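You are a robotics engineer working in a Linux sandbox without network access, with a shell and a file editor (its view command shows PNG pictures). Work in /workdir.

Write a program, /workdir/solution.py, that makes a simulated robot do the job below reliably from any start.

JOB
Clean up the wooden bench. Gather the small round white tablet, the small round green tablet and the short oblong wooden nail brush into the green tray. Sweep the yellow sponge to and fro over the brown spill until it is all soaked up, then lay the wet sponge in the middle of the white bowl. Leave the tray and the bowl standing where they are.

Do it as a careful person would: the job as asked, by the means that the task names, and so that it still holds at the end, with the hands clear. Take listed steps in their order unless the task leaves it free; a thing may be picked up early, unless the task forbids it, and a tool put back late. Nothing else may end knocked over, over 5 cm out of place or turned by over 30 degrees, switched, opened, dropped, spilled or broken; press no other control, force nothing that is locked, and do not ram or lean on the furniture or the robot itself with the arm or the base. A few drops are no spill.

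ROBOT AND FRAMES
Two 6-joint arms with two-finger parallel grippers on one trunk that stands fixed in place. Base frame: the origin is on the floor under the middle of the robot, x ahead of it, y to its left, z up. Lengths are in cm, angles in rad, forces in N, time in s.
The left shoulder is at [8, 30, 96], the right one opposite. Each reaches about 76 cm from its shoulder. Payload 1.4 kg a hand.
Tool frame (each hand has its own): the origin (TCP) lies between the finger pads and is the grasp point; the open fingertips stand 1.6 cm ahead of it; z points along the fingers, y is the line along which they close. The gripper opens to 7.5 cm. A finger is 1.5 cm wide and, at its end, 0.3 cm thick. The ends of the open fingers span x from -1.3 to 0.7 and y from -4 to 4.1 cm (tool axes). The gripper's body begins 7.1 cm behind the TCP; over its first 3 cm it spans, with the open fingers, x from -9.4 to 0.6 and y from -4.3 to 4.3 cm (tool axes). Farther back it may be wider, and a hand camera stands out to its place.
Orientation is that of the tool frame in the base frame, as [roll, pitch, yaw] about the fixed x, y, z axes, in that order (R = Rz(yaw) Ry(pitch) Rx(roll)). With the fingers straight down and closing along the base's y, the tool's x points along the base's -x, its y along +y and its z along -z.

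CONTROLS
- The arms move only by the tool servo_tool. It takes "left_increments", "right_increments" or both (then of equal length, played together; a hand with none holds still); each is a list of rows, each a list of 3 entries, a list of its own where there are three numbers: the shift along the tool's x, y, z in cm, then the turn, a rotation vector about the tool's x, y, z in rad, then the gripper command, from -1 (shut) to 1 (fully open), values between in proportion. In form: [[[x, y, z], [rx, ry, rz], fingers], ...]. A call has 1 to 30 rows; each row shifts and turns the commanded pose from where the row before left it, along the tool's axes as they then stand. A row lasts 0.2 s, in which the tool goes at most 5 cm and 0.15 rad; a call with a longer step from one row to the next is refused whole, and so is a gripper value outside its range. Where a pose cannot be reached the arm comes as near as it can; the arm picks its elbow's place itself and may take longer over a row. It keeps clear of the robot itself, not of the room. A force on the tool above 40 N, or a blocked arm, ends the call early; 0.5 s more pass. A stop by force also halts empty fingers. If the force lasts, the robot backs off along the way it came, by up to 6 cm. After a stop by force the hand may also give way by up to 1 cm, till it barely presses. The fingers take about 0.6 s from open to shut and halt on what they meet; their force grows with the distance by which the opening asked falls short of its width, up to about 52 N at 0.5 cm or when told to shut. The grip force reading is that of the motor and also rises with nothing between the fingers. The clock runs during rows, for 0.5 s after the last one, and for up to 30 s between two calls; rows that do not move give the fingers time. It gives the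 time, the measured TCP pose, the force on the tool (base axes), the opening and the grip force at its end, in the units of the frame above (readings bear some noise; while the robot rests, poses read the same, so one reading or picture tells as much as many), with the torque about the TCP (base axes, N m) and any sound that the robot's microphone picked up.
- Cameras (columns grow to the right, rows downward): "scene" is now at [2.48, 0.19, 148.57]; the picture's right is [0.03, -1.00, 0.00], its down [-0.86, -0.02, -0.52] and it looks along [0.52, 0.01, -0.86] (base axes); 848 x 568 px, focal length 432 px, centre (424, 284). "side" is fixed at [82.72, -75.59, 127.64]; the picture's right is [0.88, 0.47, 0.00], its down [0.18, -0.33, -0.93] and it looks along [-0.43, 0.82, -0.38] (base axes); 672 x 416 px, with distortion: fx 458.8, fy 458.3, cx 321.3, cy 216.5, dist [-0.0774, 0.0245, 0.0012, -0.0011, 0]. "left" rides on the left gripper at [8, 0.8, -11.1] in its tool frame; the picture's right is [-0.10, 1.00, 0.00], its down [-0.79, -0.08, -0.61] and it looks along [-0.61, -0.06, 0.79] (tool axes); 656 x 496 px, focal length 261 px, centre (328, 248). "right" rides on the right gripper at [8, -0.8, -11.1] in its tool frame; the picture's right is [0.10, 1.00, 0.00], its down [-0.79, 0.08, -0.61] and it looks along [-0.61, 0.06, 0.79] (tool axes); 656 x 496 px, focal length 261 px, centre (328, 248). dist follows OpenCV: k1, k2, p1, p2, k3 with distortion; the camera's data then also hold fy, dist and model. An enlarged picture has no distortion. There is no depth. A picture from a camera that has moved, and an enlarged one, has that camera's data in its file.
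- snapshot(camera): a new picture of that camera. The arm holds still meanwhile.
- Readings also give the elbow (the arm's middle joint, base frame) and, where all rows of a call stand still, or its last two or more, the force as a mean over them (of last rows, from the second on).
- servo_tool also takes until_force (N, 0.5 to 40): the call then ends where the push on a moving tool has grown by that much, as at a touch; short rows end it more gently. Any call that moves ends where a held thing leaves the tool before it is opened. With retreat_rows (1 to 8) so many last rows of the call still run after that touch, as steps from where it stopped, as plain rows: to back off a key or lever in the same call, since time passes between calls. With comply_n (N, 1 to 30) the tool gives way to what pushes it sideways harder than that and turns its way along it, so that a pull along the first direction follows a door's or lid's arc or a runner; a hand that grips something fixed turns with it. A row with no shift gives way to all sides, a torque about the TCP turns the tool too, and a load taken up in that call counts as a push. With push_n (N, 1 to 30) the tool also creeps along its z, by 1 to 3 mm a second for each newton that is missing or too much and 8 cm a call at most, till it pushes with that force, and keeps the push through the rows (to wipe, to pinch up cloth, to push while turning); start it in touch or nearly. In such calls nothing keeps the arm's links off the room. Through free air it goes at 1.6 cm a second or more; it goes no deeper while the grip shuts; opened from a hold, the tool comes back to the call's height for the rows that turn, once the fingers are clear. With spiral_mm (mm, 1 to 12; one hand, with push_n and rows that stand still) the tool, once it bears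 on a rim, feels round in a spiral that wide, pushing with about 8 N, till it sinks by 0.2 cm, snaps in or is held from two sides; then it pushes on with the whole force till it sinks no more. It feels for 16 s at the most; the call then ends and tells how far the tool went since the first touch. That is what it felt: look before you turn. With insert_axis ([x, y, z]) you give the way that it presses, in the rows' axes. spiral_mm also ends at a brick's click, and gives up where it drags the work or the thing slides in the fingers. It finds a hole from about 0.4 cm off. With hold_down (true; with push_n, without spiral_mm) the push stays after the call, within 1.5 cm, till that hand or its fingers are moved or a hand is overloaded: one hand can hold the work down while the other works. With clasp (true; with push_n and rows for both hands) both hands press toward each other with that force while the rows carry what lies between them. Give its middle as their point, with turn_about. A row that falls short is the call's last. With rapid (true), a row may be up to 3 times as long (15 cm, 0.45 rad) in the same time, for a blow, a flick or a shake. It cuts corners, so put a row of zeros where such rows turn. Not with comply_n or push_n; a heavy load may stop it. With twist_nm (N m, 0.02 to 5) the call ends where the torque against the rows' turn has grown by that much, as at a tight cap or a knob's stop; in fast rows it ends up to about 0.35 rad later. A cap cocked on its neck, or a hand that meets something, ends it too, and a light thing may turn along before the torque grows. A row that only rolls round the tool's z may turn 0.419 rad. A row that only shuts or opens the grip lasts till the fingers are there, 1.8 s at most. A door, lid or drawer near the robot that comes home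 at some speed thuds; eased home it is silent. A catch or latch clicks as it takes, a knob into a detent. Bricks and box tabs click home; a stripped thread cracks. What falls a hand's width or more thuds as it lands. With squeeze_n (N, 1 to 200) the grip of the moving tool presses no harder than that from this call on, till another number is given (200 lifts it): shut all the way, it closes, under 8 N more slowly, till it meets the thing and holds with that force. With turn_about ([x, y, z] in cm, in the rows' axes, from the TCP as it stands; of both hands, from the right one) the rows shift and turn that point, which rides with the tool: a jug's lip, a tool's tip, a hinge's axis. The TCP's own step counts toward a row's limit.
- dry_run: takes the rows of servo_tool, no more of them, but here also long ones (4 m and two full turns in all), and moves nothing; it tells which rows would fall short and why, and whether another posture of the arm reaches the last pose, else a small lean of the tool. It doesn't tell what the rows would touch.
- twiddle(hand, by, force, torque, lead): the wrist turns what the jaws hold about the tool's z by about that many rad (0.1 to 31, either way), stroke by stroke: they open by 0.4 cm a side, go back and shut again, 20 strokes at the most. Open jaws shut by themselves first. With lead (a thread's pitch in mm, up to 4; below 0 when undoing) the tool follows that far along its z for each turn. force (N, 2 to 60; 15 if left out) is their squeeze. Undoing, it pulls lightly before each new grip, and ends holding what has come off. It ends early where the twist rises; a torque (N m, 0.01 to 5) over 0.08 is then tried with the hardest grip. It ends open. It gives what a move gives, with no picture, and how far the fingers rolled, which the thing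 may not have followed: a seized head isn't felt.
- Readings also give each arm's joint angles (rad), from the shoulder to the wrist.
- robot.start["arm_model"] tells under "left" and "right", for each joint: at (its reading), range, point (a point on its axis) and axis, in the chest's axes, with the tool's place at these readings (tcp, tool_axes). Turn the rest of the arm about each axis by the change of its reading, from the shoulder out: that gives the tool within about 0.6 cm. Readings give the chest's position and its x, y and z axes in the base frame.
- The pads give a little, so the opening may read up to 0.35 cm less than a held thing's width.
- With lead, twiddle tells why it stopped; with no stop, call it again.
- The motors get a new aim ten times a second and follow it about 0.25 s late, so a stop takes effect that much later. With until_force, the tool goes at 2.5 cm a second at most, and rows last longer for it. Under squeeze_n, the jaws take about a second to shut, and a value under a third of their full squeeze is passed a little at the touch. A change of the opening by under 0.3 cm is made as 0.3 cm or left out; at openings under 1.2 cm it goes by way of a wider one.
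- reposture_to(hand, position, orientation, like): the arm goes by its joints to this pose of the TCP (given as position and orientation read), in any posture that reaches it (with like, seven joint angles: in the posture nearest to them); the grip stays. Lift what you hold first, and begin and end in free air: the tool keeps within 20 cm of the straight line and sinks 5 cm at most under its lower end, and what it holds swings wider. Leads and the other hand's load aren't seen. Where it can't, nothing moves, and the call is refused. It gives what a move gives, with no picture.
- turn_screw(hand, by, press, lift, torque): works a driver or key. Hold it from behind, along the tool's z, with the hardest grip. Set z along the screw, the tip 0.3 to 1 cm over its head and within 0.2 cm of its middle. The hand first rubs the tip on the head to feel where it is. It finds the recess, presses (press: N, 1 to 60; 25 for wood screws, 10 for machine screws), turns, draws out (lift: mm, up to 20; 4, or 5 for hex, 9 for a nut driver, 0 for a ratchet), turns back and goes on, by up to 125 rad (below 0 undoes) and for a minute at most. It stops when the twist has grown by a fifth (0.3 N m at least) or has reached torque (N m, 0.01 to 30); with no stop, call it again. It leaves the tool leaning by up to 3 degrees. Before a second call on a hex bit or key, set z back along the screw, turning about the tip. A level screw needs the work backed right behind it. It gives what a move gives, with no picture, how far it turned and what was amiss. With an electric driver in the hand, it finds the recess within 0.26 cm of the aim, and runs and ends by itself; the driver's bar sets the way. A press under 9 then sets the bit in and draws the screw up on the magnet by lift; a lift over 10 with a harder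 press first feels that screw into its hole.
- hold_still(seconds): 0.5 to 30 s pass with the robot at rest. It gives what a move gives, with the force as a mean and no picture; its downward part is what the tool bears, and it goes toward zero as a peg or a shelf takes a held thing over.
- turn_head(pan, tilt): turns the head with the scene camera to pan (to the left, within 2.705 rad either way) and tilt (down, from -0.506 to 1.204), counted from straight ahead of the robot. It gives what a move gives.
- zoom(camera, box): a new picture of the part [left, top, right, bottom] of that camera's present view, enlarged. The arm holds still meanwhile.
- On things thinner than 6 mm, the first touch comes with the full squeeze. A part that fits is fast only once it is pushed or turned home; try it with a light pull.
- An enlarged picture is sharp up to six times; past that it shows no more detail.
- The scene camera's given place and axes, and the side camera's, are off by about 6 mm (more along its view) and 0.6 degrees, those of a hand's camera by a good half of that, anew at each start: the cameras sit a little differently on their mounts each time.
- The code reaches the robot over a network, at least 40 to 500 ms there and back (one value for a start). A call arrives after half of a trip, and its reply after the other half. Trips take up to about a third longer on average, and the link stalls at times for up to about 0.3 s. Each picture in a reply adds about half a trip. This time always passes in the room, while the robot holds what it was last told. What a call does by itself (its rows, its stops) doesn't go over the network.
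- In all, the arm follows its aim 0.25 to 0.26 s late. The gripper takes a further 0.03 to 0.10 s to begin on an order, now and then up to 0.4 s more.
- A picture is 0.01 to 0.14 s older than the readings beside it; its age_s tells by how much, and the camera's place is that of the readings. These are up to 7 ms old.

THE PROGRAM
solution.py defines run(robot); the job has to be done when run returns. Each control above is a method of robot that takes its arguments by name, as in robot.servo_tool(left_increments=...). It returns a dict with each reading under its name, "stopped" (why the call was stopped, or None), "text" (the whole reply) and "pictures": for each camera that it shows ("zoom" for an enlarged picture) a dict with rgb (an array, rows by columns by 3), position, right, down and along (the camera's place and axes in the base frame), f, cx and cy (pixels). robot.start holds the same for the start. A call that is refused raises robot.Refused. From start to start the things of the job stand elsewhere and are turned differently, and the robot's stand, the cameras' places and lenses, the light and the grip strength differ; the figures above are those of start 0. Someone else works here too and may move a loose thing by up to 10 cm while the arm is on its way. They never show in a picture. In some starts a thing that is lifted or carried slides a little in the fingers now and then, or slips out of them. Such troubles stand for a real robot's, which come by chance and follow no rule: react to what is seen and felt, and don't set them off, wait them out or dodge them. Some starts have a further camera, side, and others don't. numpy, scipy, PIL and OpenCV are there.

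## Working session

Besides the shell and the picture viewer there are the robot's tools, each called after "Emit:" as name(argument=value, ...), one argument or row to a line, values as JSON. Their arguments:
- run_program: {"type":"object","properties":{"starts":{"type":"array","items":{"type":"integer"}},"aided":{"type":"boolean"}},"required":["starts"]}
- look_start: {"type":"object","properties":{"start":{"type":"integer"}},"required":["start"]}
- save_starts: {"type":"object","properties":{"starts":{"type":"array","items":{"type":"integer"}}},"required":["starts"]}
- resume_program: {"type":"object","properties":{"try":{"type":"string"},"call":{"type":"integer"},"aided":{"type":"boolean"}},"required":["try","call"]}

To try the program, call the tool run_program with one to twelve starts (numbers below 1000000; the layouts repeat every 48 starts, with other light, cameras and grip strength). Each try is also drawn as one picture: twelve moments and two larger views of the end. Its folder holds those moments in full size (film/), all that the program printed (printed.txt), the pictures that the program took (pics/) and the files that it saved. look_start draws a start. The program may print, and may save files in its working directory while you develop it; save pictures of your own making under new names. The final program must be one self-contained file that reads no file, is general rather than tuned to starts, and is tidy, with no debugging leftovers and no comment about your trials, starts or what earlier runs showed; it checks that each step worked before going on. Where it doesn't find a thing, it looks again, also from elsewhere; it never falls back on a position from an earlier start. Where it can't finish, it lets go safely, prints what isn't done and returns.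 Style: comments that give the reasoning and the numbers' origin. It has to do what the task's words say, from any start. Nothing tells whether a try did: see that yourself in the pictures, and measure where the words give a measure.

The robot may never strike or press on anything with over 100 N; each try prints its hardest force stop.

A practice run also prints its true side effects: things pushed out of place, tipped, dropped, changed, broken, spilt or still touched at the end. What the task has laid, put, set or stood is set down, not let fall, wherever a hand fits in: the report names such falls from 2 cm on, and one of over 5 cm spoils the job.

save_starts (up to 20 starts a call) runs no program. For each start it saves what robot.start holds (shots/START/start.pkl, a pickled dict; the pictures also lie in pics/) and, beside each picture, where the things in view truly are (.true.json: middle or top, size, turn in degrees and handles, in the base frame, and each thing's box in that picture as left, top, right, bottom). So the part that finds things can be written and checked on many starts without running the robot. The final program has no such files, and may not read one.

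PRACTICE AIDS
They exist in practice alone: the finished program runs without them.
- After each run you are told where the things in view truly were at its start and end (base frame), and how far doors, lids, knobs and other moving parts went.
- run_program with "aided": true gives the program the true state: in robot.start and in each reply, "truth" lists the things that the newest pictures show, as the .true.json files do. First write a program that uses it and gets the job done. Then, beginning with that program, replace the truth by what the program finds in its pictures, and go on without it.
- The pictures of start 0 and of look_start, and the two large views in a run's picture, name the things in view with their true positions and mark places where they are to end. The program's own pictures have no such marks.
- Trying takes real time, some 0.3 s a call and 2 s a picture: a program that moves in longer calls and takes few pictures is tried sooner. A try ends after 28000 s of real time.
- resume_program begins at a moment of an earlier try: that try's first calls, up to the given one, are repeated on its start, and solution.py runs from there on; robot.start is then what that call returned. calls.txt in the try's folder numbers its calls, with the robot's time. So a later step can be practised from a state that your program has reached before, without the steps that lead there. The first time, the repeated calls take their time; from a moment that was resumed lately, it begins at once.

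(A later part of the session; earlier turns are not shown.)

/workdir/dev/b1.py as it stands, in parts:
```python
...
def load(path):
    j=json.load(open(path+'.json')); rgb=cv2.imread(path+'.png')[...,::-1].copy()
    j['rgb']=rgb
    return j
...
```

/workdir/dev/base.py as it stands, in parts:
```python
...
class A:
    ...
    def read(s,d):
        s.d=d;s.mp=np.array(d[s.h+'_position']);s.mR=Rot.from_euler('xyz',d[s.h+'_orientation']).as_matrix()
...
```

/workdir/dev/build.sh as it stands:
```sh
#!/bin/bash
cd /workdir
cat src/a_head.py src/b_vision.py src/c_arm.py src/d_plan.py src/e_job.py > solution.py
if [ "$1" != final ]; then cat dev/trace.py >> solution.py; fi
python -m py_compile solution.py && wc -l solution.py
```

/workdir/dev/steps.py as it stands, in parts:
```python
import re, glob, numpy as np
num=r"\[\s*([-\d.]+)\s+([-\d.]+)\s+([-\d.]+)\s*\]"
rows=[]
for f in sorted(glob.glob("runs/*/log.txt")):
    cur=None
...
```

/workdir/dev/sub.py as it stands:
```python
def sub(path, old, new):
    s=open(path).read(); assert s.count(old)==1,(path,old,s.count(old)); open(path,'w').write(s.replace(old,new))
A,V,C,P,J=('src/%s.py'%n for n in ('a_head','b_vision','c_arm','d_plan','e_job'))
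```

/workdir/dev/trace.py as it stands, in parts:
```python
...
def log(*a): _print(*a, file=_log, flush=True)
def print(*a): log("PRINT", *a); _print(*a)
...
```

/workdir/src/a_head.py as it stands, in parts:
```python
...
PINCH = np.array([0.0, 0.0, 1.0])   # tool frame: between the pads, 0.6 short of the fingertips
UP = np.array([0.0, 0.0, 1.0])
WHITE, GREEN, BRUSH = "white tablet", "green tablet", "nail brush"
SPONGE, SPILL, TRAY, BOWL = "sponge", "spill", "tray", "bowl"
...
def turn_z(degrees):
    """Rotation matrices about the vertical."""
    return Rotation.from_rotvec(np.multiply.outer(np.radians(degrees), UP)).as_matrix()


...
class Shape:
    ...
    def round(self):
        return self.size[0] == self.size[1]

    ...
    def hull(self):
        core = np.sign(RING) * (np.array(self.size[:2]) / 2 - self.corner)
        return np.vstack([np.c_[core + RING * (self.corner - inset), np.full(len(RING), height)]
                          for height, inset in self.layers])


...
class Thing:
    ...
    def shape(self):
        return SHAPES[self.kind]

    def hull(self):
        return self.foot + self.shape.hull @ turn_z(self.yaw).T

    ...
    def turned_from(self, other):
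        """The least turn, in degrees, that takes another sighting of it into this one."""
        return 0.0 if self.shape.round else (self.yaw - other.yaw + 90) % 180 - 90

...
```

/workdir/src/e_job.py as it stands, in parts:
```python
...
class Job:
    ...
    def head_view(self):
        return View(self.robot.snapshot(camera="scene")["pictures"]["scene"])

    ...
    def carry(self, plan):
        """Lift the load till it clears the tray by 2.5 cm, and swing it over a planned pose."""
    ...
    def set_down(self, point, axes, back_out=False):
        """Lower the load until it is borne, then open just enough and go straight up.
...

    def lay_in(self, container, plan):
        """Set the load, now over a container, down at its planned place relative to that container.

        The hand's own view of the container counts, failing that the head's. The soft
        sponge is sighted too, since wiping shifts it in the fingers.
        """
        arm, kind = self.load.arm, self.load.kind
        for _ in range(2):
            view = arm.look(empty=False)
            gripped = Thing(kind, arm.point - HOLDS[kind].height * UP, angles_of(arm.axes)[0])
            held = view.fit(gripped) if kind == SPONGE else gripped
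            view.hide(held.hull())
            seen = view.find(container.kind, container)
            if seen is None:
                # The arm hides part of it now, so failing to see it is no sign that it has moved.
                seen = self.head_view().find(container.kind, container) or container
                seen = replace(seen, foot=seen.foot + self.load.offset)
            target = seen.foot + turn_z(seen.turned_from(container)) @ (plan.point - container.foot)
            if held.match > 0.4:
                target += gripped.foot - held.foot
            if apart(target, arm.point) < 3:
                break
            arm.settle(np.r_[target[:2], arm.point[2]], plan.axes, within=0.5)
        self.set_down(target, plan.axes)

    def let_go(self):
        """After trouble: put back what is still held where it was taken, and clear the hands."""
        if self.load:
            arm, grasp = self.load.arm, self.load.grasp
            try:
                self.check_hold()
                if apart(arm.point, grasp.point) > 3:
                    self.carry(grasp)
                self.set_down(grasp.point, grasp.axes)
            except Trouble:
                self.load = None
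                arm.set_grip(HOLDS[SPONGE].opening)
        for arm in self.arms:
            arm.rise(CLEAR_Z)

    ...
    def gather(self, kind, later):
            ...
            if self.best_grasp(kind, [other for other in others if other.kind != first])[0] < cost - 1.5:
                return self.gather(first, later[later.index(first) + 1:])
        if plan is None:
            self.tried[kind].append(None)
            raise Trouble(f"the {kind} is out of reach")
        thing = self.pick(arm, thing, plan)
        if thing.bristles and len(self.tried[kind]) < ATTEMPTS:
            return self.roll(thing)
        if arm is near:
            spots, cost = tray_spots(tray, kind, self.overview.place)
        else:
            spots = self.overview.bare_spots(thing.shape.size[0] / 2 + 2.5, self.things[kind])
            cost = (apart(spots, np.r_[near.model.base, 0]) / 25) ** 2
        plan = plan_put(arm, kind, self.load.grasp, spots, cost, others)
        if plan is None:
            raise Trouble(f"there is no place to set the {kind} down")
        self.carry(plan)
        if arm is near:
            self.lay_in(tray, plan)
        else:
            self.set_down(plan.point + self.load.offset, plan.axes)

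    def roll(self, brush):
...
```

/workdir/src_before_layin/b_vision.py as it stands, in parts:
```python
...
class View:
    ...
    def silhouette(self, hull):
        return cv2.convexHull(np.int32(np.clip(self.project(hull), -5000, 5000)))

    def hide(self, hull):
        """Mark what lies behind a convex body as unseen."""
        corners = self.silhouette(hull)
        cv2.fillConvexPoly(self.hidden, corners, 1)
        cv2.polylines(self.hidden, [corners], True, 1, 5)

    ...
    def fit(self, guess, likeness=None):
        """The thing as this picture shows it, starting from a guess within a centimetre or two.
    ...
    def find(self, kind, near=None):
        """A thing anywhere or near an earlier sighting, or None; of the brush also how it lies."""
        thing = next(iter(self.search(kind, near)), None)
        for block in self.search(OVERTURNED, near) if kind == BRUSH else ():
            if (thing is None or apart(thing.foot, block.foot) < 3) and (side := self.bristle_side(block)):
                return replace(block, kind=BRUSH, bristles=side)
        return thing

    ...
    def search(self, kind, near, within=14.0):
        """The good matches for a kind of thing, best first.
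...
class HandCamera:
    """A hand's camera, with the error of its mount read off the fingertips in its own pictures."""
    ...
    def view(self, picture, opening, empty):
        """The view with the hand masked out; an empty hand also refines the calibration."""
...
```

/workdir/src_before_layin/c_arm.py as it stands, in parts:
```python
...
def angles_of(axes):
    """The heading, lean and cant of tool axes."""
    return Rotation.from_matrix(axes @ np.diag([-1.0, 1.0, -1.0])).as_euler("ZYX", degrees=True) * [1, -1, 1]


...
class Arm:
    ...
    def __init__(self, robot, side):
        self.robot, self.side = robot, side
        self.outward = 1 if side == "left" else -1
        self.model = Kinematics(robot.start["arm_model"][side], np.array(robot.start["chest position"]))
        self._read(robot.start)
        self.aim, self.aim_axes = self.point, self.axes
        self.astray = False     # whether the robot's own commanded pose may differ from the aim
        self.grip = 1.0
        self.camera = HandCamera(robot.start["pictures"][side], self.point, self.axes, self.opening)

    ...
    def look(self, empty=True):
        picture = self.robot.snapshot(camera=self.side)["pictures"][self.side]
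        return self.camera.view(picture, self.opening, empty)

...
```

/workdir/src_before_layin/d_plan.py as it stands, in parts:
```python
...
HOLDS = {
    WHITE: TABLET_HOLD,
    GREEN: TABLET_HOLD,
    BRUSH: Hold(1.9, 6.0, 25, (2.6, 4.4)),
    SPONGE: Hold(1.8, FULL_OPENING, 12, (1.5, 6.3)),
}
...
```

View /workdir/dev/a.png

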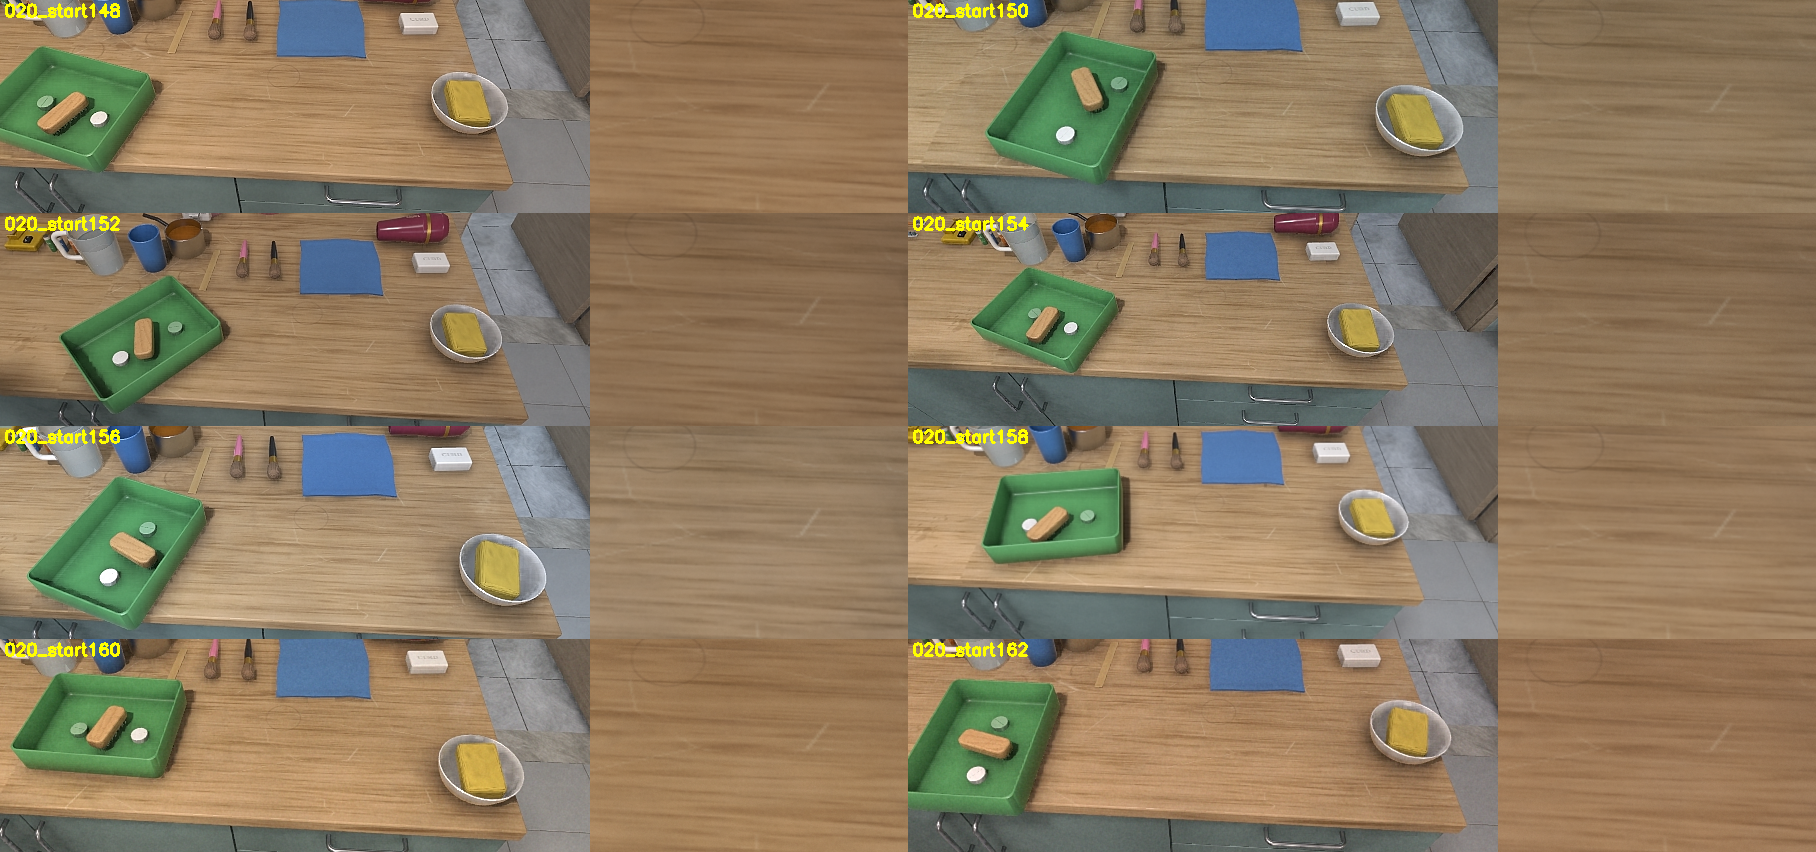

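```bash
cd /workdir && cat dev/b1.py | head -40; ls runs/020_start154/pics | head -50; grep -n "snapshot" runs/020_start154/calls.txt | head -30
```

```text
import sys,json,cv2,numpy as np
sys.path.insert(0,'dev')
from mont import mont
exec(open('src/a_head.py').read()+open('src/b_vision.py').read())
def load(path):
    j=json.load(open(path+'.json')); rgb=cv2.imread(path+'.png')[...,::-1].copy()
    j['rgb']=rgb
    return j
if __name__=='__main__':
    d='runs/012_start63/pics/'
    print(json.load(open(d+'121_zoom.json')))
000_left.json
000_left.png
000_right.json
000_right.png
000_scene.json
000_scene.png
000_side.json
000_side.png
007_scene.json
007_scene.png
010_left.json
010_left.png
012_left.json
012_left.png
020_left.json
020_left.png
025_left.json
025_left.png
041_scene.json
041_scene.png
044_left.json
044_left.png
047_left.json
047_left.png
053_left.json
053_left.png
059_left.json
059_left.png
061_left.json
061_left.png
062_scene.json
062_scene.png
074_scene.json
074_scene.png
077_left.json
077_left.png
080_left.json
080_left.png
089_left.json
089_left.png
105_scene.json
105_scene.png
106_zoom.json
106_zoom.png
108_right.json
108_right.png
112_right.json
112_right.png
134_zoom.json
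134_zoom.png
6:6 10.0 s snapshot
8:8 18.0 s snapshot
10:10 20.1 s snapshot
17:17 27.4 s snapshot
21:21 35.7 s snapshot
34:34 52.7 s snapshot
36:36 59.7 s snapshot
39:39 62.5 s snapshot
44:44 67.6 s snapshot
48:48 76.2 s snapshot
50:50 77.8 s snapshot
51:51 78.2 s snapshot
61:61 92.5 s snapshot
63:63 98.9 s snapshot
66:66 101.7 s snapshot
73:73 113.4 s snapshot
86:86 130.2 s snapshot
89:89 136.0 s snapshot
92:92 138.4 s snapshot
112:112 183.1 s snapshot
124:124 198.9 s snapshot
```

```bash
cd /workdir && cat > dev/traylook.py <<'EOF'
"""Re-fit the tray in the hand pictures taken over it."""
import sys,re,glob,pickle
sys.path.insert(0,'dev')
from b1 import *
exec(open('src/c_arm.py').read())
num=r"\[\s*([-\d.]+)\s+([-\d.]+)\s+([-\d.]+)\s*\]"
def cases(d):
    pics=sorted(glob.glob(d+'/pics/*_left.json'))
    cam=None; out=[]
    L=open(d+'/log.txt').read().split('\n')
    # hand pictures in order: one per 'find X hand' for the picked thing or the container
    idx=0; kind=None; cur=None; side='left'; last=None
    for l in L:
        if l.startswith('pick '): side=l.split()[1]; kind={'white':WHITE,'green':GREEN,'nail':BRUSH,'spong':SPONGE}[l.split()[2][:5].split('[')[0]]
        if ' at [' in l:
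            last=l
        if l.startswith('lay_in tray'):
            cur=Thing(TRAY,np.array(re.search(num,l).groups(),float),float(re.search(r'yaw (\S+)',l).group(1)))
        if l.startswith('  find') and ' hand ' in l and side=='left' and (l.split()[1][:4]==kind[:4] or l.split()[1]=='tray'):
            idx+=1
            if l.split()[1]=='tray':
                at=np.array(re.search(' at '+num,last).groups(),float); ang=np.array(re.search(' ang '+num,last).groups(),float); w=float(re.search(r' w (\S+)',last).group(1))
                out.append((pics[idx][:-5],cur,kind,at,ang,w))
    return out
tiles=[]
for d in sys.argv[1:]:
    p0=load(d+'/pics/000_left')
    axes0=np.array([p0[k] for k in('right','down','along')],float)
    T=np.array([[-0.10,1,0],[-0.79,-0.08,-0.61],[-0.61,-0.06,0.79]]); T=Rotation.from_matrix(T).as_matrix()
    ax=axes0.T@T; pt=np.array(p0['position'])-ax@(np.array([8,0.8,-11.1])-PINCH)
    cam=HandCamera(p0,pt,ax,7.5)
    for path,tray,kind,at,ang,w in cases(d):
        p=load(path); v=cam.view(p,w,False)
        v.hide(Thing(kind,at-{BRUSH:1.9}.get(kind,0.8)*UP,ang[0]).hull())
        fits=v.search(TRAY,tray); f=v.fit(tray)
        print(path[5:],kind[:5],'direct',(f.foot-tray.foot).round(1),round(f.turned_from(tray)),round(f.match,2),'| search',[((g.foot-tray.foot)[:2].round(1).tolist(),round(g.turned_from(tray)),round(g.match,2)) for g in fits[:1]])
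        im=p['rgb'][...,::-1].copy(); im[v.hidden>0]//=2
        cv2.polylines(im,[v.silhouette(f.hull())],True,(0,0,255),1)
        cv2.putText(im,path[9:]+' %.2f'%f.match,(5,20),0,0.7,(0,255,255),2)
        tiles.append(cv2.resize(im,None,fx=.45,fy=.45,interpolation=cv2.INTER_AREA))
while len(tiles)%6: tiles.append(tiles[0]*0)
cv2.imwrite('dev/a.png',np.vstack([np.hstack(tiles[i:i+6]) for i in range(0,len(tiles),6)]))
EOF
python dev/traylook.py runs/020_start* 2>&1 | sed 's/np.float64//g'
```

```text
020_start148/pics/024_left white direct [-0.8 -0.8 -0.3] -1 0.88 | search [([-0.8, -0.8], -1, (0.88))]
020_start148/pics/055_left green direct [0. 0. 0.] 0 0.0 | search []
020_start148/pics/084_left nail  direct [-0.9 -0.7 -0.2] -1 0.85 | search [([-0.9, -0.7], -1, (0.85))]
020_start150/pics/023_left white direct [-0.9 -0.3 -0.3] 1 0.76 | search [([-0.9, -0.3], 1, (0.76))]
020_start150/pics/051_left nail  direct [-1.1 -0.5 -0.1] 1 0.49 | search [([0.9, -1.0], 1, np.float32(0.51))]
020_start150/pics/086_left green direct [0. 0. 0.] 0 0.0 | search []
020_start152/pics/026_left white direct [-0.5  1.4  0.7] -1 0.88 | search [([-0.5, 1.4], -1, (0.88))]
020_start152/pics/056_left green direct [0. 0. 0.] 0 0.0 | search [([4.3, 0.0], -90, (0.55))]
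020_start152/pics/087_left nail  direct [ 0.9 -0.3 -0.3] -1 0.63 | search [([0.9, -0.3], -1, (0.63))]
020_start154/pics/025_left white direct [0.8 0.9 0.7] -2 0.8 | search [([0.8, 0.9], -2, np.float32(0.8))]
020_start154/pics/059_left green direct [0. 0. 0.] 0 0.0 | search [([5.1, 6.6], 89, (0.48))]
020_start154/pics/061_left green direct [-0.   1.8  0.1] -2 0.25 | search []
020_start154/pics/089_left nail  direct [0.8 1.4 0.6] -1 0.83 | search [([0.8, 1.4], -1, np.float32(0.83))]
020_start156/pics/025_left white direct [-0.6  0.6  0.3] -2 0.49 | search [([-1.6, 1.0], -2, (0.86))]
020_start156/pics/058_left green direct [0. 0. 0.] 0 0.0 | search []
020_start156/pics/093_left nail  direct [-1.5  0.1  0.5] -1 0.87 | search [([-1.5, 0.1], -1, (0.87))]
020_start158/pics/024_left white direct [-1.4 -0.7 -0.5] -1 0.69 | search [([-1.4, -0.7], -1, np.float32(0.69))]
020_start158/pics/058_left green direct [-1.2 -0.7  0.3] -1 0.44 | search []
020_start158/pics/087_left nail  direct [-0.6 -0.4 -0.3] 0 0.68 | search [([-1.3, -0.6], 0, (0.85))]
020_start160/pics/025_left white direct [ 1.1 -0.  -0.3] -1 0.67 | search [([1.1, -0.0], -1, (0.67))]
020_start160/pics/062_left green direct [0.7 0.3 0.3] -3 0.63 | search [([0.7, 0.3], -3, np.float32(0.63))]
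020_start160/pics/103_left nail  direct [1.1 0.2 0.1] -1 0.7 | search [([1.1, 0.2], -1, (0.7))]
020_start162/pics/029_left white direct [-1.3  0.1 -0.1] 0 0.8 | search [([-1.3, 0.1], 0, (0.8))]
020_start162/pics/057_left green direct [0. 0. 0.] 0 0.0 | search []
020_start162/pics/089_left nail  direct [-1.3 -0.  -0.1] 0 0.85 | search [([-1.3, -0.0], 0, (0.85))]
```

View /workdir/dev/a.png

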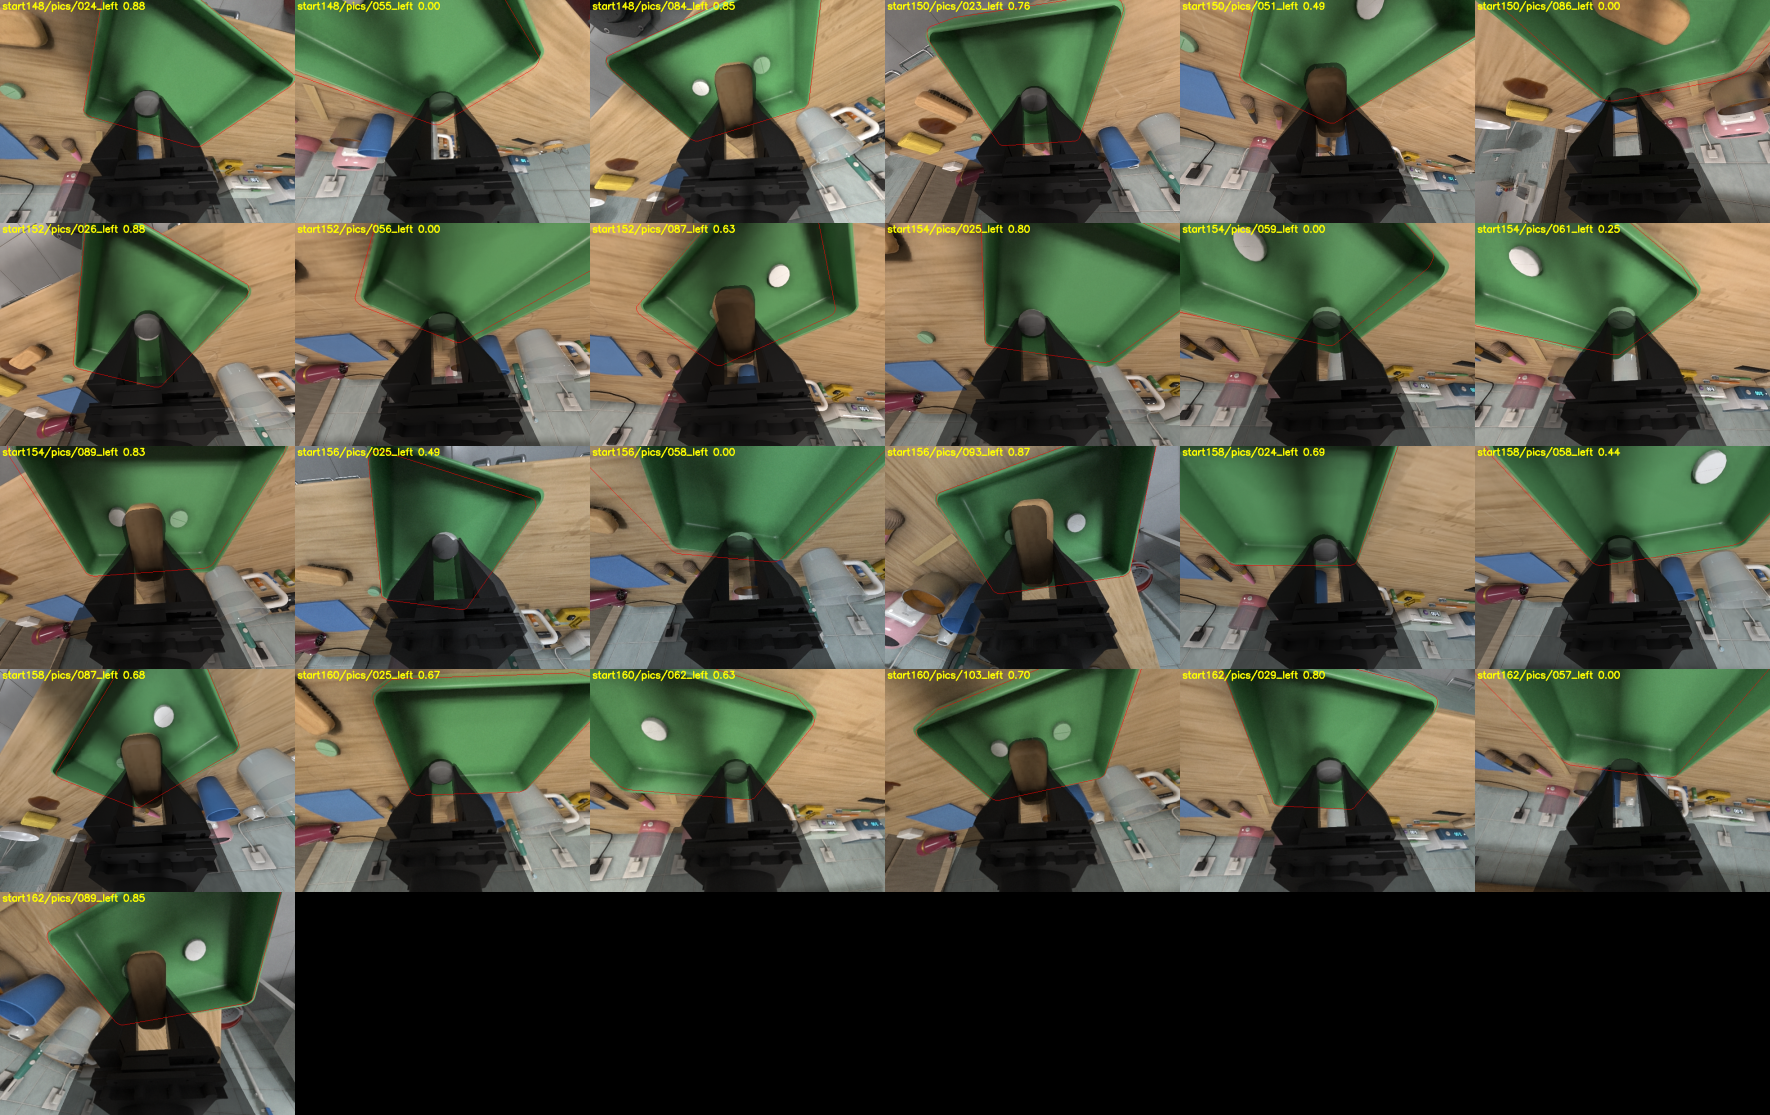

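```bash
cd /workdir && python - <<'EOF'
import sys; sys.path.insert(0,'dev')
from sub import *
s=open(J).read()
i=s.index("    def lay_in(self"); j=s.index("    def let_go(self")
s=s[:i]+'''    def lay_in(self, container, plan):
        """Carry the load to a container and set it down at its planned place within that.

        The hand's own view of the container counts, failing that the head's. The soft
        sponge is sighted too, since wiping shifts it in the fingers.
        """
        arm, kind = self.load.arm, self.load.kind
        # The hand's camera sees little of what is over 7 cm behind the fingers, so it stops short.
        short = (container.shape.size[0] / 2 - 7) * turn_z(plan.angles[0])[:, 0]
        self.carry(replace(plan, point=container.foot - short))
        view = arm.look(empty=False)
        gripped = Thing(kind, arm.point - HOLDS[kind].height * UP, angles_of(arm.axes)[0])
        held = view.fit(gripped) if kind == SPONGE else gripped
        view.hide(held.hull())
        seen = view.find(container.kind, container)
        if seen is None or abs(seen.turned_from(container)) > 20:
            # The arm hides part of it from the head, so failing to see it is no sign that it has moved.
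            seen = self.head_view().find(container.kind, container) or container
            seen = replace(seen, foot=seen.foot + self.load.offset)
        target = seen.foot + turn_z(seen.turned_from(container)) @ (plan.point - container.foot)
        self.set_down(target + (gripped.foot - held.foot) * (held.match > 0.4), plan.axes)

'''+s[j:]
open(J,'w').write(s)
sub(J,'''        self.carry(plan)
        if arm is near:
            self.lay_in(tray, plan)
        else:
            self.set_down(plan.point + self.load.offset, plan.axes)
''','''        if arm is near:
            return self.lay_in(tray, plan)
        self.carry(plan)
        self.set_down(plan.point + self.load.offset, plan.axes)
''')
EOF
dev/build.sh
```

```text
1333 solution.py
```

Emit:
run_program(
  starts=[192,198,199,200,202,204,207,210,211],
)

```text
start 192: the program ran to its end; ended at 198 s after 124 calls; force stops 0; side effects: none; picture: runs/021_start192/film.png
truly, at the start (base frame, cm): descaling tablet middle [43.9, -10.4, 86.6], turned 32.0 degrees; peg tray top [51.2, 34.5, 86.4], turned 74.0 degrees; toilet tablet middle [62.8, -2.6, 86.6], turned -179.0 degrees; nail brush middle [46.5, 15.6, 87.7], turned 4.0 degrees; cleaning sponge middle [57.0, -20.0, 87.7]; manicure bowl top [50.4, -34.7, 86.4], turned 91.0 degrees; manicure bowl middle [50.4, -34.7, 88.3], turned 91.0 degrees; peg tray middle [51.2, 34.5, 89.0], turned 74.0 degrees; right bench top drawer middle [58.8, -18.0, 73.6], slid to 0.0 (shut 0.0, open 34.3); right bench second drawer middle [58.7, -18.0, 59.3], slid to 0.0 (shut 0.0, open 34.3); bench cupboard right door middle [41.9, 27.1, 45.8], turned to 0.0 degrees (shut 0.0, open 100.0); wax spatula middle [75.0, 23.5, 86.1],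 turned -94.0 degrees
truly, at the end (base frame, cm): descaling tablet middle [50.2, 29.5, 87.0], turned 70.0 degrees; peg tray top [51.4, 34.5, 86.4], turned 74.0 degrees; toilet tablet middle [53.1, 40.9, 87.0], turned -147.0 degrees; nail brush middle [49.9, 35.2, 88.1], turned 12.0 degrees; cleaning sponge middle [50.4, -34.9, 88.8]; manicure bowl top [50.4, -34.7, 86.4], turned 91.0 degrees; manicure bowl middle [50.4, -34.7, 88.3], turned 91.0 degrees; peg tray middle [51.4, 34.5, 89.0], turned 74.0 degrees
truly, parts that move: right bench top drawer slides from 0 (shut) to 343 (open) mm: 0 at the start, 0 to 0 on the way, 0 at the end; right bench second drawer slides from 0 (shut) to 343 (open) mm: 0 at the start, 0 to 0 on the way, 0 at the end; bench cupboard right door turns from 0 (shut) to 100 (open) degrees: 0 at the start, 0 to 0 on the way, 0 at the end; brush washer button button slides from 0 (shut) to 3 (open) mm: -0 at the start, -0 to -0 on the way, -0 at the end

start 198: the program ran to its end; ended at 220 s after 131 calls; force stops 0; side effects: none; picture: runs/021_start198/film.png
truly, at the start (base frame, cm): descaling tablet middle [41.9, -5.0, 86.6], turned 117.0 degrees; peg tray top [51.0, 22.2, 86.4], turned 165.0 degrees; toilet tablet middle [61.9, -1.9, 86.6], turned 147.0 degrees; nail brush middle [47.1, 3.2, 87.7], turned 20.0 degrees; cleaning sponge middle [57.0, -20.0, 87.7]; manicure bowl top [49.4, -35.7, 86.4], turned 156.0 degrees; manicure bowl middle [49.4, -35.7, 88.3], turned 156.0 degrees; peg tray middle [51.0, 22.2, 89.0], turned 165.0 degrees; right bench top drawer middle [58.8, -18.0, 73.6], slid to 0.0 (shut 0.0, open 34.3); right bench second drawer middle [58.7, -18.0, 59.3], slid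 to 0.0 (shut 0.0, open 34.3); bench cupboard right door middle [41.9, 27.1, 45.8], turned to 0.0 degrees (shut 0.0, open 100.0)
truly, at the end (base frame, cm): descaling tablet middle [45.7, 23.8, 87.0], turned 162.0 degrees; peg tray top [51.1, 22.2, 86.4], turned 165.0 degrees; toilet tablet middle [57.8, 19.3, 87.0], turned 133.0 degrees; nail brush middle [52.6, 22.0, 88.1], turned 29.0 degrees; cleaning sponge middle [49.6, -35.6, 88.7]; manicure bowl top [49.4, -35.7, 86.4], turned 156.0 degrees; manicure bowl middle [49.4, -35.7, 88.3], turned 156.0 degrees
truly, parts that move: right bench top drawer slides from 0 (shut) to 343 (open) mm: 0 at the start, 0 to 0 on the way, 0 at the end; right bench second drawer slides from 0 (shut) to 343 (open) mm: 0 at the start, 0 to 0 on the way, 0 at the end; bench cupboard right door turns from 0 (shut) to 100 (open) degrees: 0 at the start, 0 to 0 on the way, 0 at the end; wax warmer dial turns from 0 (shut) to 180 (open) degrees: 0 at the start, 0 to 0 on the way, 0 at the end; brush washer button button slides from 0 (shut) to 3 (open) mm: -0 at the start, -0 to -0 on the way, -0 at the end

start 199: the program ran to its end; ended at 230 s after 120 calls; force stops 0; side effects: none; picture: runs/021_start199/film.png
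truly, at the start (base frame, cm): descaling tablet middle [37.1, -3.1, 86.6], turned -143.0 degrees; toilet tablet middle [38.1, 7.1, 86.6], turned -172.0 degrees; nail brush middle [52.4, 0.1, 87.7], turned -9.0 degrees; cleaning sponge middle [52.0, -20.0, 87.7]; manicure bowl top [50.2, -35.5, 86.4], turned -90.0 degrees; manicure bowl middle [50.2, -35.5, 88.3], turned -90.0 degrees; peg tray middle [45.8, 39.5, 89.0], turned 126.0 degrees; right bench top drawer middle [53.8, -18.0, 73.6], slid to 0.0 (shut 0.0, open 34.3); right bench second drawer middle [53.7, -18.0, 59.3], slid to 0.0 (shut 0.0, open 34.3); wax spatula middle [70.0, 23.5, 86.1], turned -94.0 degrees; bench cupboard right door middle [36.9, 27.1, 45.8], turned to 0.0 degrees (shut 0.0, open 100.0); rinsing beaker middle [71.0, 38.0, 91.0], turned -90.0 degrees; blush brush middle [73.9, 15.6, 87.4], turned -85.0 degrees; curd soap bar middle [74.5, -32.0, 87.3], turned -86.0 degrees
truly, at the end (base frame, cm): descaling tablet middle [42.4, 45.2, 87.0], turned -86.0 degrees; peg tray top [45.7, 39.8, 86.4], turned 126.0 degrees; toilet tablet middle [48.9, 35.0, 87.0], turned -110.0 degrees; nail brush middle [45.7, 40.2, 88.1], turned 18.0 degrees; cleaning sponge middle [50.2, -35.4, 88.8]; manicure bowl top [50.2, -35.5, 86.4], turned -90.0 degrees; peg tray middle [45.7, 39.8, 89.0], turned 126.0 degrees; manicure bowl middle [50.2, -35.5, 88.3], turned -90.0 degrees
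truly, parts that move: right bench top drawer slides from 0 (shut) to 343 (open) mm: 0 at the start, 0 to 0 on the way, 0 at the end; right bench second drawer slides from 0 (shut) to 343 (open) mm: 0 at the start, 0 to 0 on the way, 0 at the end; bench cupboard right door turns from 0 (shut) to 100 (open) degrees: 0 at the start, 0 to 0 on the way, 0 at the end

start 200: the program ran to its end; ended at 244 s after 122 calls; force stops 0; side effects: none; picture: runs/021_start200/film.png
truly, at the start (base frame, cm): descaling tablet middle [42.0, 11.2, 86.6], turned 87.0 degrees; peg tray top [45.7, 32.0, 86.4], turned 136.0 degrees; toilet tablet middle [57.7, 2.0, 86.6], turned -109.0 degrees; nail brush middle [45.0, 2.4, 87.7], turned 100.0 degrees; cleaning sponge middle [52.0, -20.0, 87.7]; manicure bowl top [50.7, -33.7, 86.4], turned 0.0 degrees; peg tray middle [45.7, 32.0, 89.0], turned 136.0 degrees; manicure bowl middle [50.7, -33.7, 88.3], turned 0.0 degrees; wax spatula middle [70.0, 23.5, 86.1], turned -94.0 degrees; rinsing beaker middle [71.0, 38.0, 91.0], turned -90.0 degrees; blush brush middle [73.9, 15.6, 87.4], turned -85.0 degrees; wax pot middle [79.2, 34.4, 89.8], turned -110.0 degrees; measuring jug middle [69.6, 52.3, 92.0], turned -80.0 degrees; right bench top drawer middle [53.8, -18.0, 73.6], slid to 0.0 (shut 0.0, open 34.3); powder brush middle [74.0, 7.4, 87.4], turned -85.0 degrees; wax warmer dial middle [88.5, 31.0, 89.4], turned to 0.0 degrees (shut 0.0, open 180.0)
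truly, at the end (base frame, cm): descaling tablet middle [41.6, 36.3, 87.0], turned 131.0 degrees; peg tray top [45.7, 32.0, 86.4], turned 136.0 degrees; toilet tablet middle [50.0, 28.3, 87.0], turned -77.0 degrees; nail brush middle [45.8, 32.3, 88.1], turned -149.0 degrees; cleaning sponge middle [50.7, -33.8, 88.7]; manicure bowl top [50.7, -33.7, 86.4], turned 0.0 degrees; peg tray middle [45.7, 32.0, 89.0], turned 136.0 degrees; manicure bowl middle [50.7, -33.7, 88.3], turned 0.0 degrees
truly, parts that move: right bench top drawer slides from 0 (shut) to 343 (open) mm: 0 at the start, 0 to 0 on the way, 0 at the end; wax warmer dial turns from 0 (shut) to 180 (open) degrees: 0 at the start, 0 to 0 on the way, 0 at the end; right bench second drawer slides from 0 (shut) to 343 (open) mm: 0 at the start, 0 to 0 on the way, 0 at the end; brush washer button button slides from 0 (shut) to 3 (open) mm: -0 at the start, -0 to -0 on the way, -0 at the end

start 202: the program ran to its end; ended at 220 s after 139 calls; force stops 0; side effects: none; picture: runs/021_start202/film.png
truly, at the start (base frame, cm): descaling tablet middle [42.9, -0.7, 86.6], turned -121.0 degrees; peg tray top [51.0, 36.7, 86.4], turned -109.0 degrees; toilet tablet middle [58.6, 4.9, 86.6], turned -170.0 degrees; nail brush middle [40.6, 9.1, 87.7], turned 86.0 degrees; cleaning sponge middle [57.0, -20.0, 87.7]; manicure bowl top [50.3, -34.0, 86.4], turned 15.0 degrees; manicure bowl middle [50.3, -34.0, 88.3], turned 15.0 degrees; peg tray middle [51.0, 36.7, 89.0], turned -109.0 degrees; right bench top drawer middle [58.8, -18.0, 73.6], slid to 0.0 (shut 0.0, open 34.3); right bench second drawer middle [58.7, -18.0, 59.3], slid to 0.0 (shut 0.0, open 34.3);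 bench cupboard right door middle [41.9, 27.1, 45.8], turned to 0.0 degrees (shut 0.0, open 100.0); wax spatula middle [75.0, 23.5, 86.1], turned -94.0 degrees
truly, at the end (base frame, cm): descaling tablet middle [48.8, 31.2, 87.0], turned -81.0 degrees; peg tray top [51.0, 36.7, 86.4], turned -109.0 degrees; toilet tablet middle [53.3, 42.1, 87.0], turned -128.0 degrees; nail brush middle [47.5, 37.7, 88.1], turned -178.0 degrees; cleaning sponge middle [50.4, -34.2, 88.9]; manicure bowl top [50.3, -34.0, 86.4], turned 15.0 degrees; peg tray middle [51.0, 36.7, 89.0], turned -109.0 degrees; manicure bowl middle [50.3, -34.0, 88.3], turned 15.0 degrees
truly, parts that move: right bench top drawer slides from 0 (shut) to 343 (open) mm: 0 at the start, 0 to 0 on the way, 0 at the end; right bench second drawer slides from 0 (shut) to 343 (open) mm: 0 at the start, 0 to 0 on the way, 0 at the end; bench cupboard right door turns from 0 (shut) to 100 (open) degrees: 0 at the start, 0 to 0 on the way, 0 at the end; brush washer button button slides from 0 (shut) to 3 (open) mm: -0 at the start, -0 to -0 on the way, -0 at the end; hair dryer slide switch slides from 0 (shut) to 24 (open) mm: 0 at the start, 0 to 0 on the way, 0 at the end

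start 204: the program ran to its end; ended at 207 s after 116 calls; force stops 0; side effects: none; picture: runs/021_start204/film.png
truly, at the start (base frame, cm): descaling tablet middle [37.1, 2.8, 86.6], turned 88.0 degrees; peg tray top [46.1, 32.6, 86.4], turned 162.0 degrees; toilet tablet middle [59.4, 13.1, 86.6], turned -120.0 degrees; nail brush middle [50.9, 5.6, 87.7], turned 71.0 degrees; cleaning sponge middle [52.0, -20.0, 87.7]; manicure bowl top [44.1, -34.0, 86.4], turned 167.0 degrees; peg tray middle [46.1, 32.6, 89.0], turned 162.0 degrees; manicure bowl middle [44.1, -34.0, 88.3], turned 167.0 degrees; wax spatula middle [70.0, 23.5, 86.1], turned -94.0 degrees; rinsing beaker middle [71.0, 38.0, 91.0], turned -90.0 degrees; blush brush middle [73.9, 15.6, 87.4], turned -85.0 degrees; wax pot middle [79.2, 34.4, 89.8], turned -110.0 degrees; measuring jug middle [69.6, 52.3, 92.0], turned -80.0 degrees; right bench top drawer middle [53.8, -18.0, 73.6], slid to 0.0 (shut 0.0, open 34.3); powder brush middle [74.0, 7.4, 87.4], turned -85.0 degrees; wax warmer dial middle [88.5, 31.0, 89.4], turned to 0.0 degrees (shut 0.0, open 180.0)
truly, at the end (base frame, cm): descaling tablet middle [41.0, 34.4, 87.0], turned 128.0 degrees; peg tray top [46.1, 32.6, 86.4], turned 162.0 degrees; toilet tablet middle [52.3, 30.6, 87.0], turned -106.0 degrees; nail brush middle [46.5, 32.6, 88.1], turned 61.0 degrees; cleaning sponge middle [44.1, -34.0, 88.8]; manicure bowl top [44.1, -34.0, 86.4], turned 167.0 degrees; manicure bowl middle [44.1, -34.0, 88.3], turned 167.0 degrees; peg tray middle [46.1, 32.6, 89.0], turned 162.0 degrees
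truly, parts that move: right bench top drawer slides from 0 (shut) to 343 (open) mm: 0 at the start, 0 to 0 on the way, 0 at the end; wax warmer dial turns from 0 (shut) to 180 (open) degrees: 0 at the start, 0 to 0 on the way, 0 at the end; right bench second drawer slides from 0 (shut) to 343 (open) mm: 0 at the start, 0 to 0 on the way, 0 at the end; bench cupboard right door turns from 0 (shut) to 100 (open) degrees: 0 at the start, 0 to 0 on the way, 0 at the end; brush washer button button slides from 0 (shut) to 3 (open) mm: -0 at the start, -0 to -0 on the way, -0 at the end; hair dryer slide switch slides from 0 (shut) to 24 (open) mm: 0 at the start, 0 to 0 on the way, 0 at the end

start 207: the program ran to its end; ended at 262 s after 150 calls; force stops 0; side effects: none; picture: runs/021_start207/film.png
truly, at the start (base frame, cm): descaling tablet middle [46.9, 12.1, 86.6], turned -14.0 degrees; peg tray top [50.2, 38.6, 86.4], turned -79.0 degrees; toilet tablet middle [63.5, -5.4, 86.6], turned 119.0 degrees; nail brush middle [43.9, 4.1, 87.7], turned 136.0 degrees; cleaning sponge middle [57.0, -20.0, 87.7]; manicure bowl top [55.2, -35.7, 86.4], turned -117.0 degrees; manicure bowl middle [55.2, -35.7, 88.3], turned -117.0 degrees; peg tray middle [50.2, 38.6, 89.0], turned -79.0 degrees; right bench top drawer middle [58.8, -18.0, 73.6], slid to 0.0 (shut 0.0, open 34.3); right bench second drawer middle [58.7, -18.0, 59.3], slid to 0.0 (shut 0.0, open 34.3); curd soap bar middle [79.5, -32.0, 87.3], turned -86.0 degrees; face cloth middle [78.3, -9.2, 86.3], its own corners [[67.6, 0.5, 86.5], [68.4, -19.2, 86.3], [88.3, -18.5, 86.3], [87.5, 1.2, 86.4]], 100% lying open; bench cupboard right door middle [41.9, 27.1, 45.8], turned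 to 0.0 degrees (shut 0.0, open 100.0)
truly, at the end (base frame, cm): descaling tablet middle [51.5, 32.8, 87.0], turned 9.0 degrees; peg tray top [50.2, 38.6, 86.4], turned -79.0 degrees; toilet tablet middle [49.9, 44.7, 87.0], turned -175.0 degrees; nail brush middle [50.1, 38.7, 88.1], turned -163.0 degrees; cleaning sponge middle [55.3, -35.6, 88.7]; manicure bowl top [55.2, -35.7, 86.4], turned -117.0 degrees; peg tray middle [50.2, 38.6, 89.0], turned -79.0 degrees; manicure bowl middle [55.2, -35.7, 88.3], turned -117.0 degrees
truly, parts that move: right bench top drawer slides from 0 (shut) to 343 (open) mm: 0 at the start, 0 to 0 on the way, 0 at the end; right bench second drawer slides from 0 (shut) to 343 (open) mm: 0 at the start, 0 to 0 on the way, 0 at the end; bench cupboard right door turns from 0 (shut) to 100 (open) degrees: 0 at the start, 0 to 0 on the way, 0 at the end

start 210: the program ran to its end; ended at 220 s after 118 calls; force stops 0; side effects: none; picture: runs/021_start210/film.png
truly, at the start (base frame, cm): descaling tablet middle [43.5, -8.5, 86.6], turned -98.0 degrees; toilet tablet middle [64.6, -0.4, 86.6], turned -147.0 degrees; nail brush middle [42.8, 9.8, 87.7], turned -104.0 degrees; cleaning sponge middle [57.0, -20.0, 87.7]; peg tray middle [49.3, 40.5, 89.0], turned 179.0 degrees; manicure bowl middle [56.0, -36.0, 88.3], turned 39.0 degrees; right bench top drawer middle [58.8, -18.0, 73.6], slid to 0.0 (shut 0.0, open 34.3); wax spatula middle [75.0, 23.5, 86.1], turned -94.0 degrees; right bench second drawer middle [58.7, -18.0, 59.3], slid to 0.0 (shut 0.0, open 34.3); rinsing beaker middle [76.0, 38.0, 91.0], turned -90.0 degrees; curd soap bar middle [79.5, -32.0, 87.3], turned -86.0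 degrees; blush brush middle [78.9, 15.6, 87.4], turned -85.0 degrees; measuring jug middle [74.6, 52.3, 92.0], turned -80.0 degrees; bench cupboard right door middle [41.9, 27.1, 45.8], turned to 0.0 degrees (shut 0.0, open 100.0); wax pot middle [84.2, 34.4, 89.8], turned -110.0 degrees; face cloth middle [78.3, -9.2, 86.3], its own corners [[67.6, 0.5, 86.5], [68.4, -19.2, 86.3], [88.3, -18.5, 86.3], [87.5, 1.2, 86.4]], 100% lying open
truly, at the end (base frame, cm): descaling tablet middle [43.5, 40.6, 87.0], turned -39.0 degrees; peg tray top [49.5, 40.5, 86.4], turned 179.0 degrees; toilet tablet middle [56.2, 40.9, 87.0], turned -108.0 degrees; nail brush middle [49.4, 40.9, 88.1], turned 75.0 degrees; cleaning sponge middle [56.0, -36.0, 88.8]; peg tray middle [49.5, 40.5, 89.0], turned 179.0 degrees; manicure bowl middle [56.0, -36.0, 88.3], turned 39.0 degrees
truly, parts that move: right bench top drawer slides from 0 (shut) to 343 (open) mm: 0 at the start, 0 to 0 on the way, 0 at the end; right bench second drawer slides from 0 (shut) to 343 (open) mm: 0 at the start, 0 to 0 on the way, 0 at the end; bench cupboard right door turns from 0 (shut) to 100 (open) degrees: 0 at the start, 0 to 0 on the way, 0 at the end; brush washer button button slides from 0 (shut) to 3 (open) mm: -0 at the start, -0 to -0 on the way, -0 at the end; wax warmer dial turns from 0 (shut) to 180 (open) degrees: 0 at the start, 0 to 0 on the way, 0 at the end; hair dryer slide switch slides from 0 (shut) to 24 (open) mm: 0 at the start, 0 to 0 on the way, 0 at the end

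start 211: the program ran to its end; ended at 243 s after 144 calls; force stops 0; side effects: none; picture: runs/021_start211/film.png
truly, at the start (base frame, cm): descaling tablet middle [45.2, 11.4, 86.6], turned -145.0 degrees; peg tray top [51.7, 35.2, 86.4], turned 119.0 degrees; toilet tablet middle [53.4, 9.8, 86.6], turned -79.0 degrees; nail brush middle [49.4, 1.8, 87.7], turned -3.0 degrees; cleaning sponge middle [57.0, -20.0, 87.7]; manicure bowl top [49.1, -35.2, 86.4], turned -157.0 degrees; manicure bowl middle [49.1, -35.2, 88.3], turned -157.0 degrees; peg tray middle [51.7, 35.2, 89.0], turned 119.0 degrees; right bench top drawer middle [58.8, -18.0, 73.6], slid to 0.0 (shut 0.0, open 34.3); right bench second drawer middle [58.7, -18.0, 59.3], slid to 0.0 (shut 0.0, open 34.3); bench cupboard right door middle [41.9, 27.1, 45.8], turned to 0.0 degrees (shut 0.0, open 100.0); wax spatula middle [75.0, 23.5, 86.1], turned -94.0 degrees
truly, at the end (base frame, cm): descaling tablet middle [48.4, 40.3, 87.0], turned -104.0 degrees; peg tray top [51.7, 35.2, 86.4], turned 119.0 degrees; toilet tablet middle [54.6, 30.4, 87.0], turned -59.0 degrees; nail brush middle [52.2, 35.7, 88.1], turned 15.0 degrees; cleaning sponge middle [49.0, -35.1, 88.8]; manicure bowl top [49.1, -35.2, 86.4], turned -157.0 degrees; peg tray middle [51.7, 35.2, 89.0], turned 119.0 degrees; manicure bowl middle [49.1, -35.2, 88.3], turned -157.0 degrees
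truly, parts that move: right bench top drawer slides from 0 (shut) to 343 (open) mm: 0 at the start, 0 to 0 on the way, 0 at the end; right bench second drawer slides from 0 (shut) to 343 (open) mm: 0 at the start, 0 to 0 on the way, 0 at the end; bench cupboard right door turns from 0 (shut) to 100 (open) degrees: 0 at the start, 0 to 0 on the way, 0 at the end; wax warmer dial turns from 0 (shut) to 180 (open) degrees: 0 at the start, 0 to 0 on the way, 0 at the end
```

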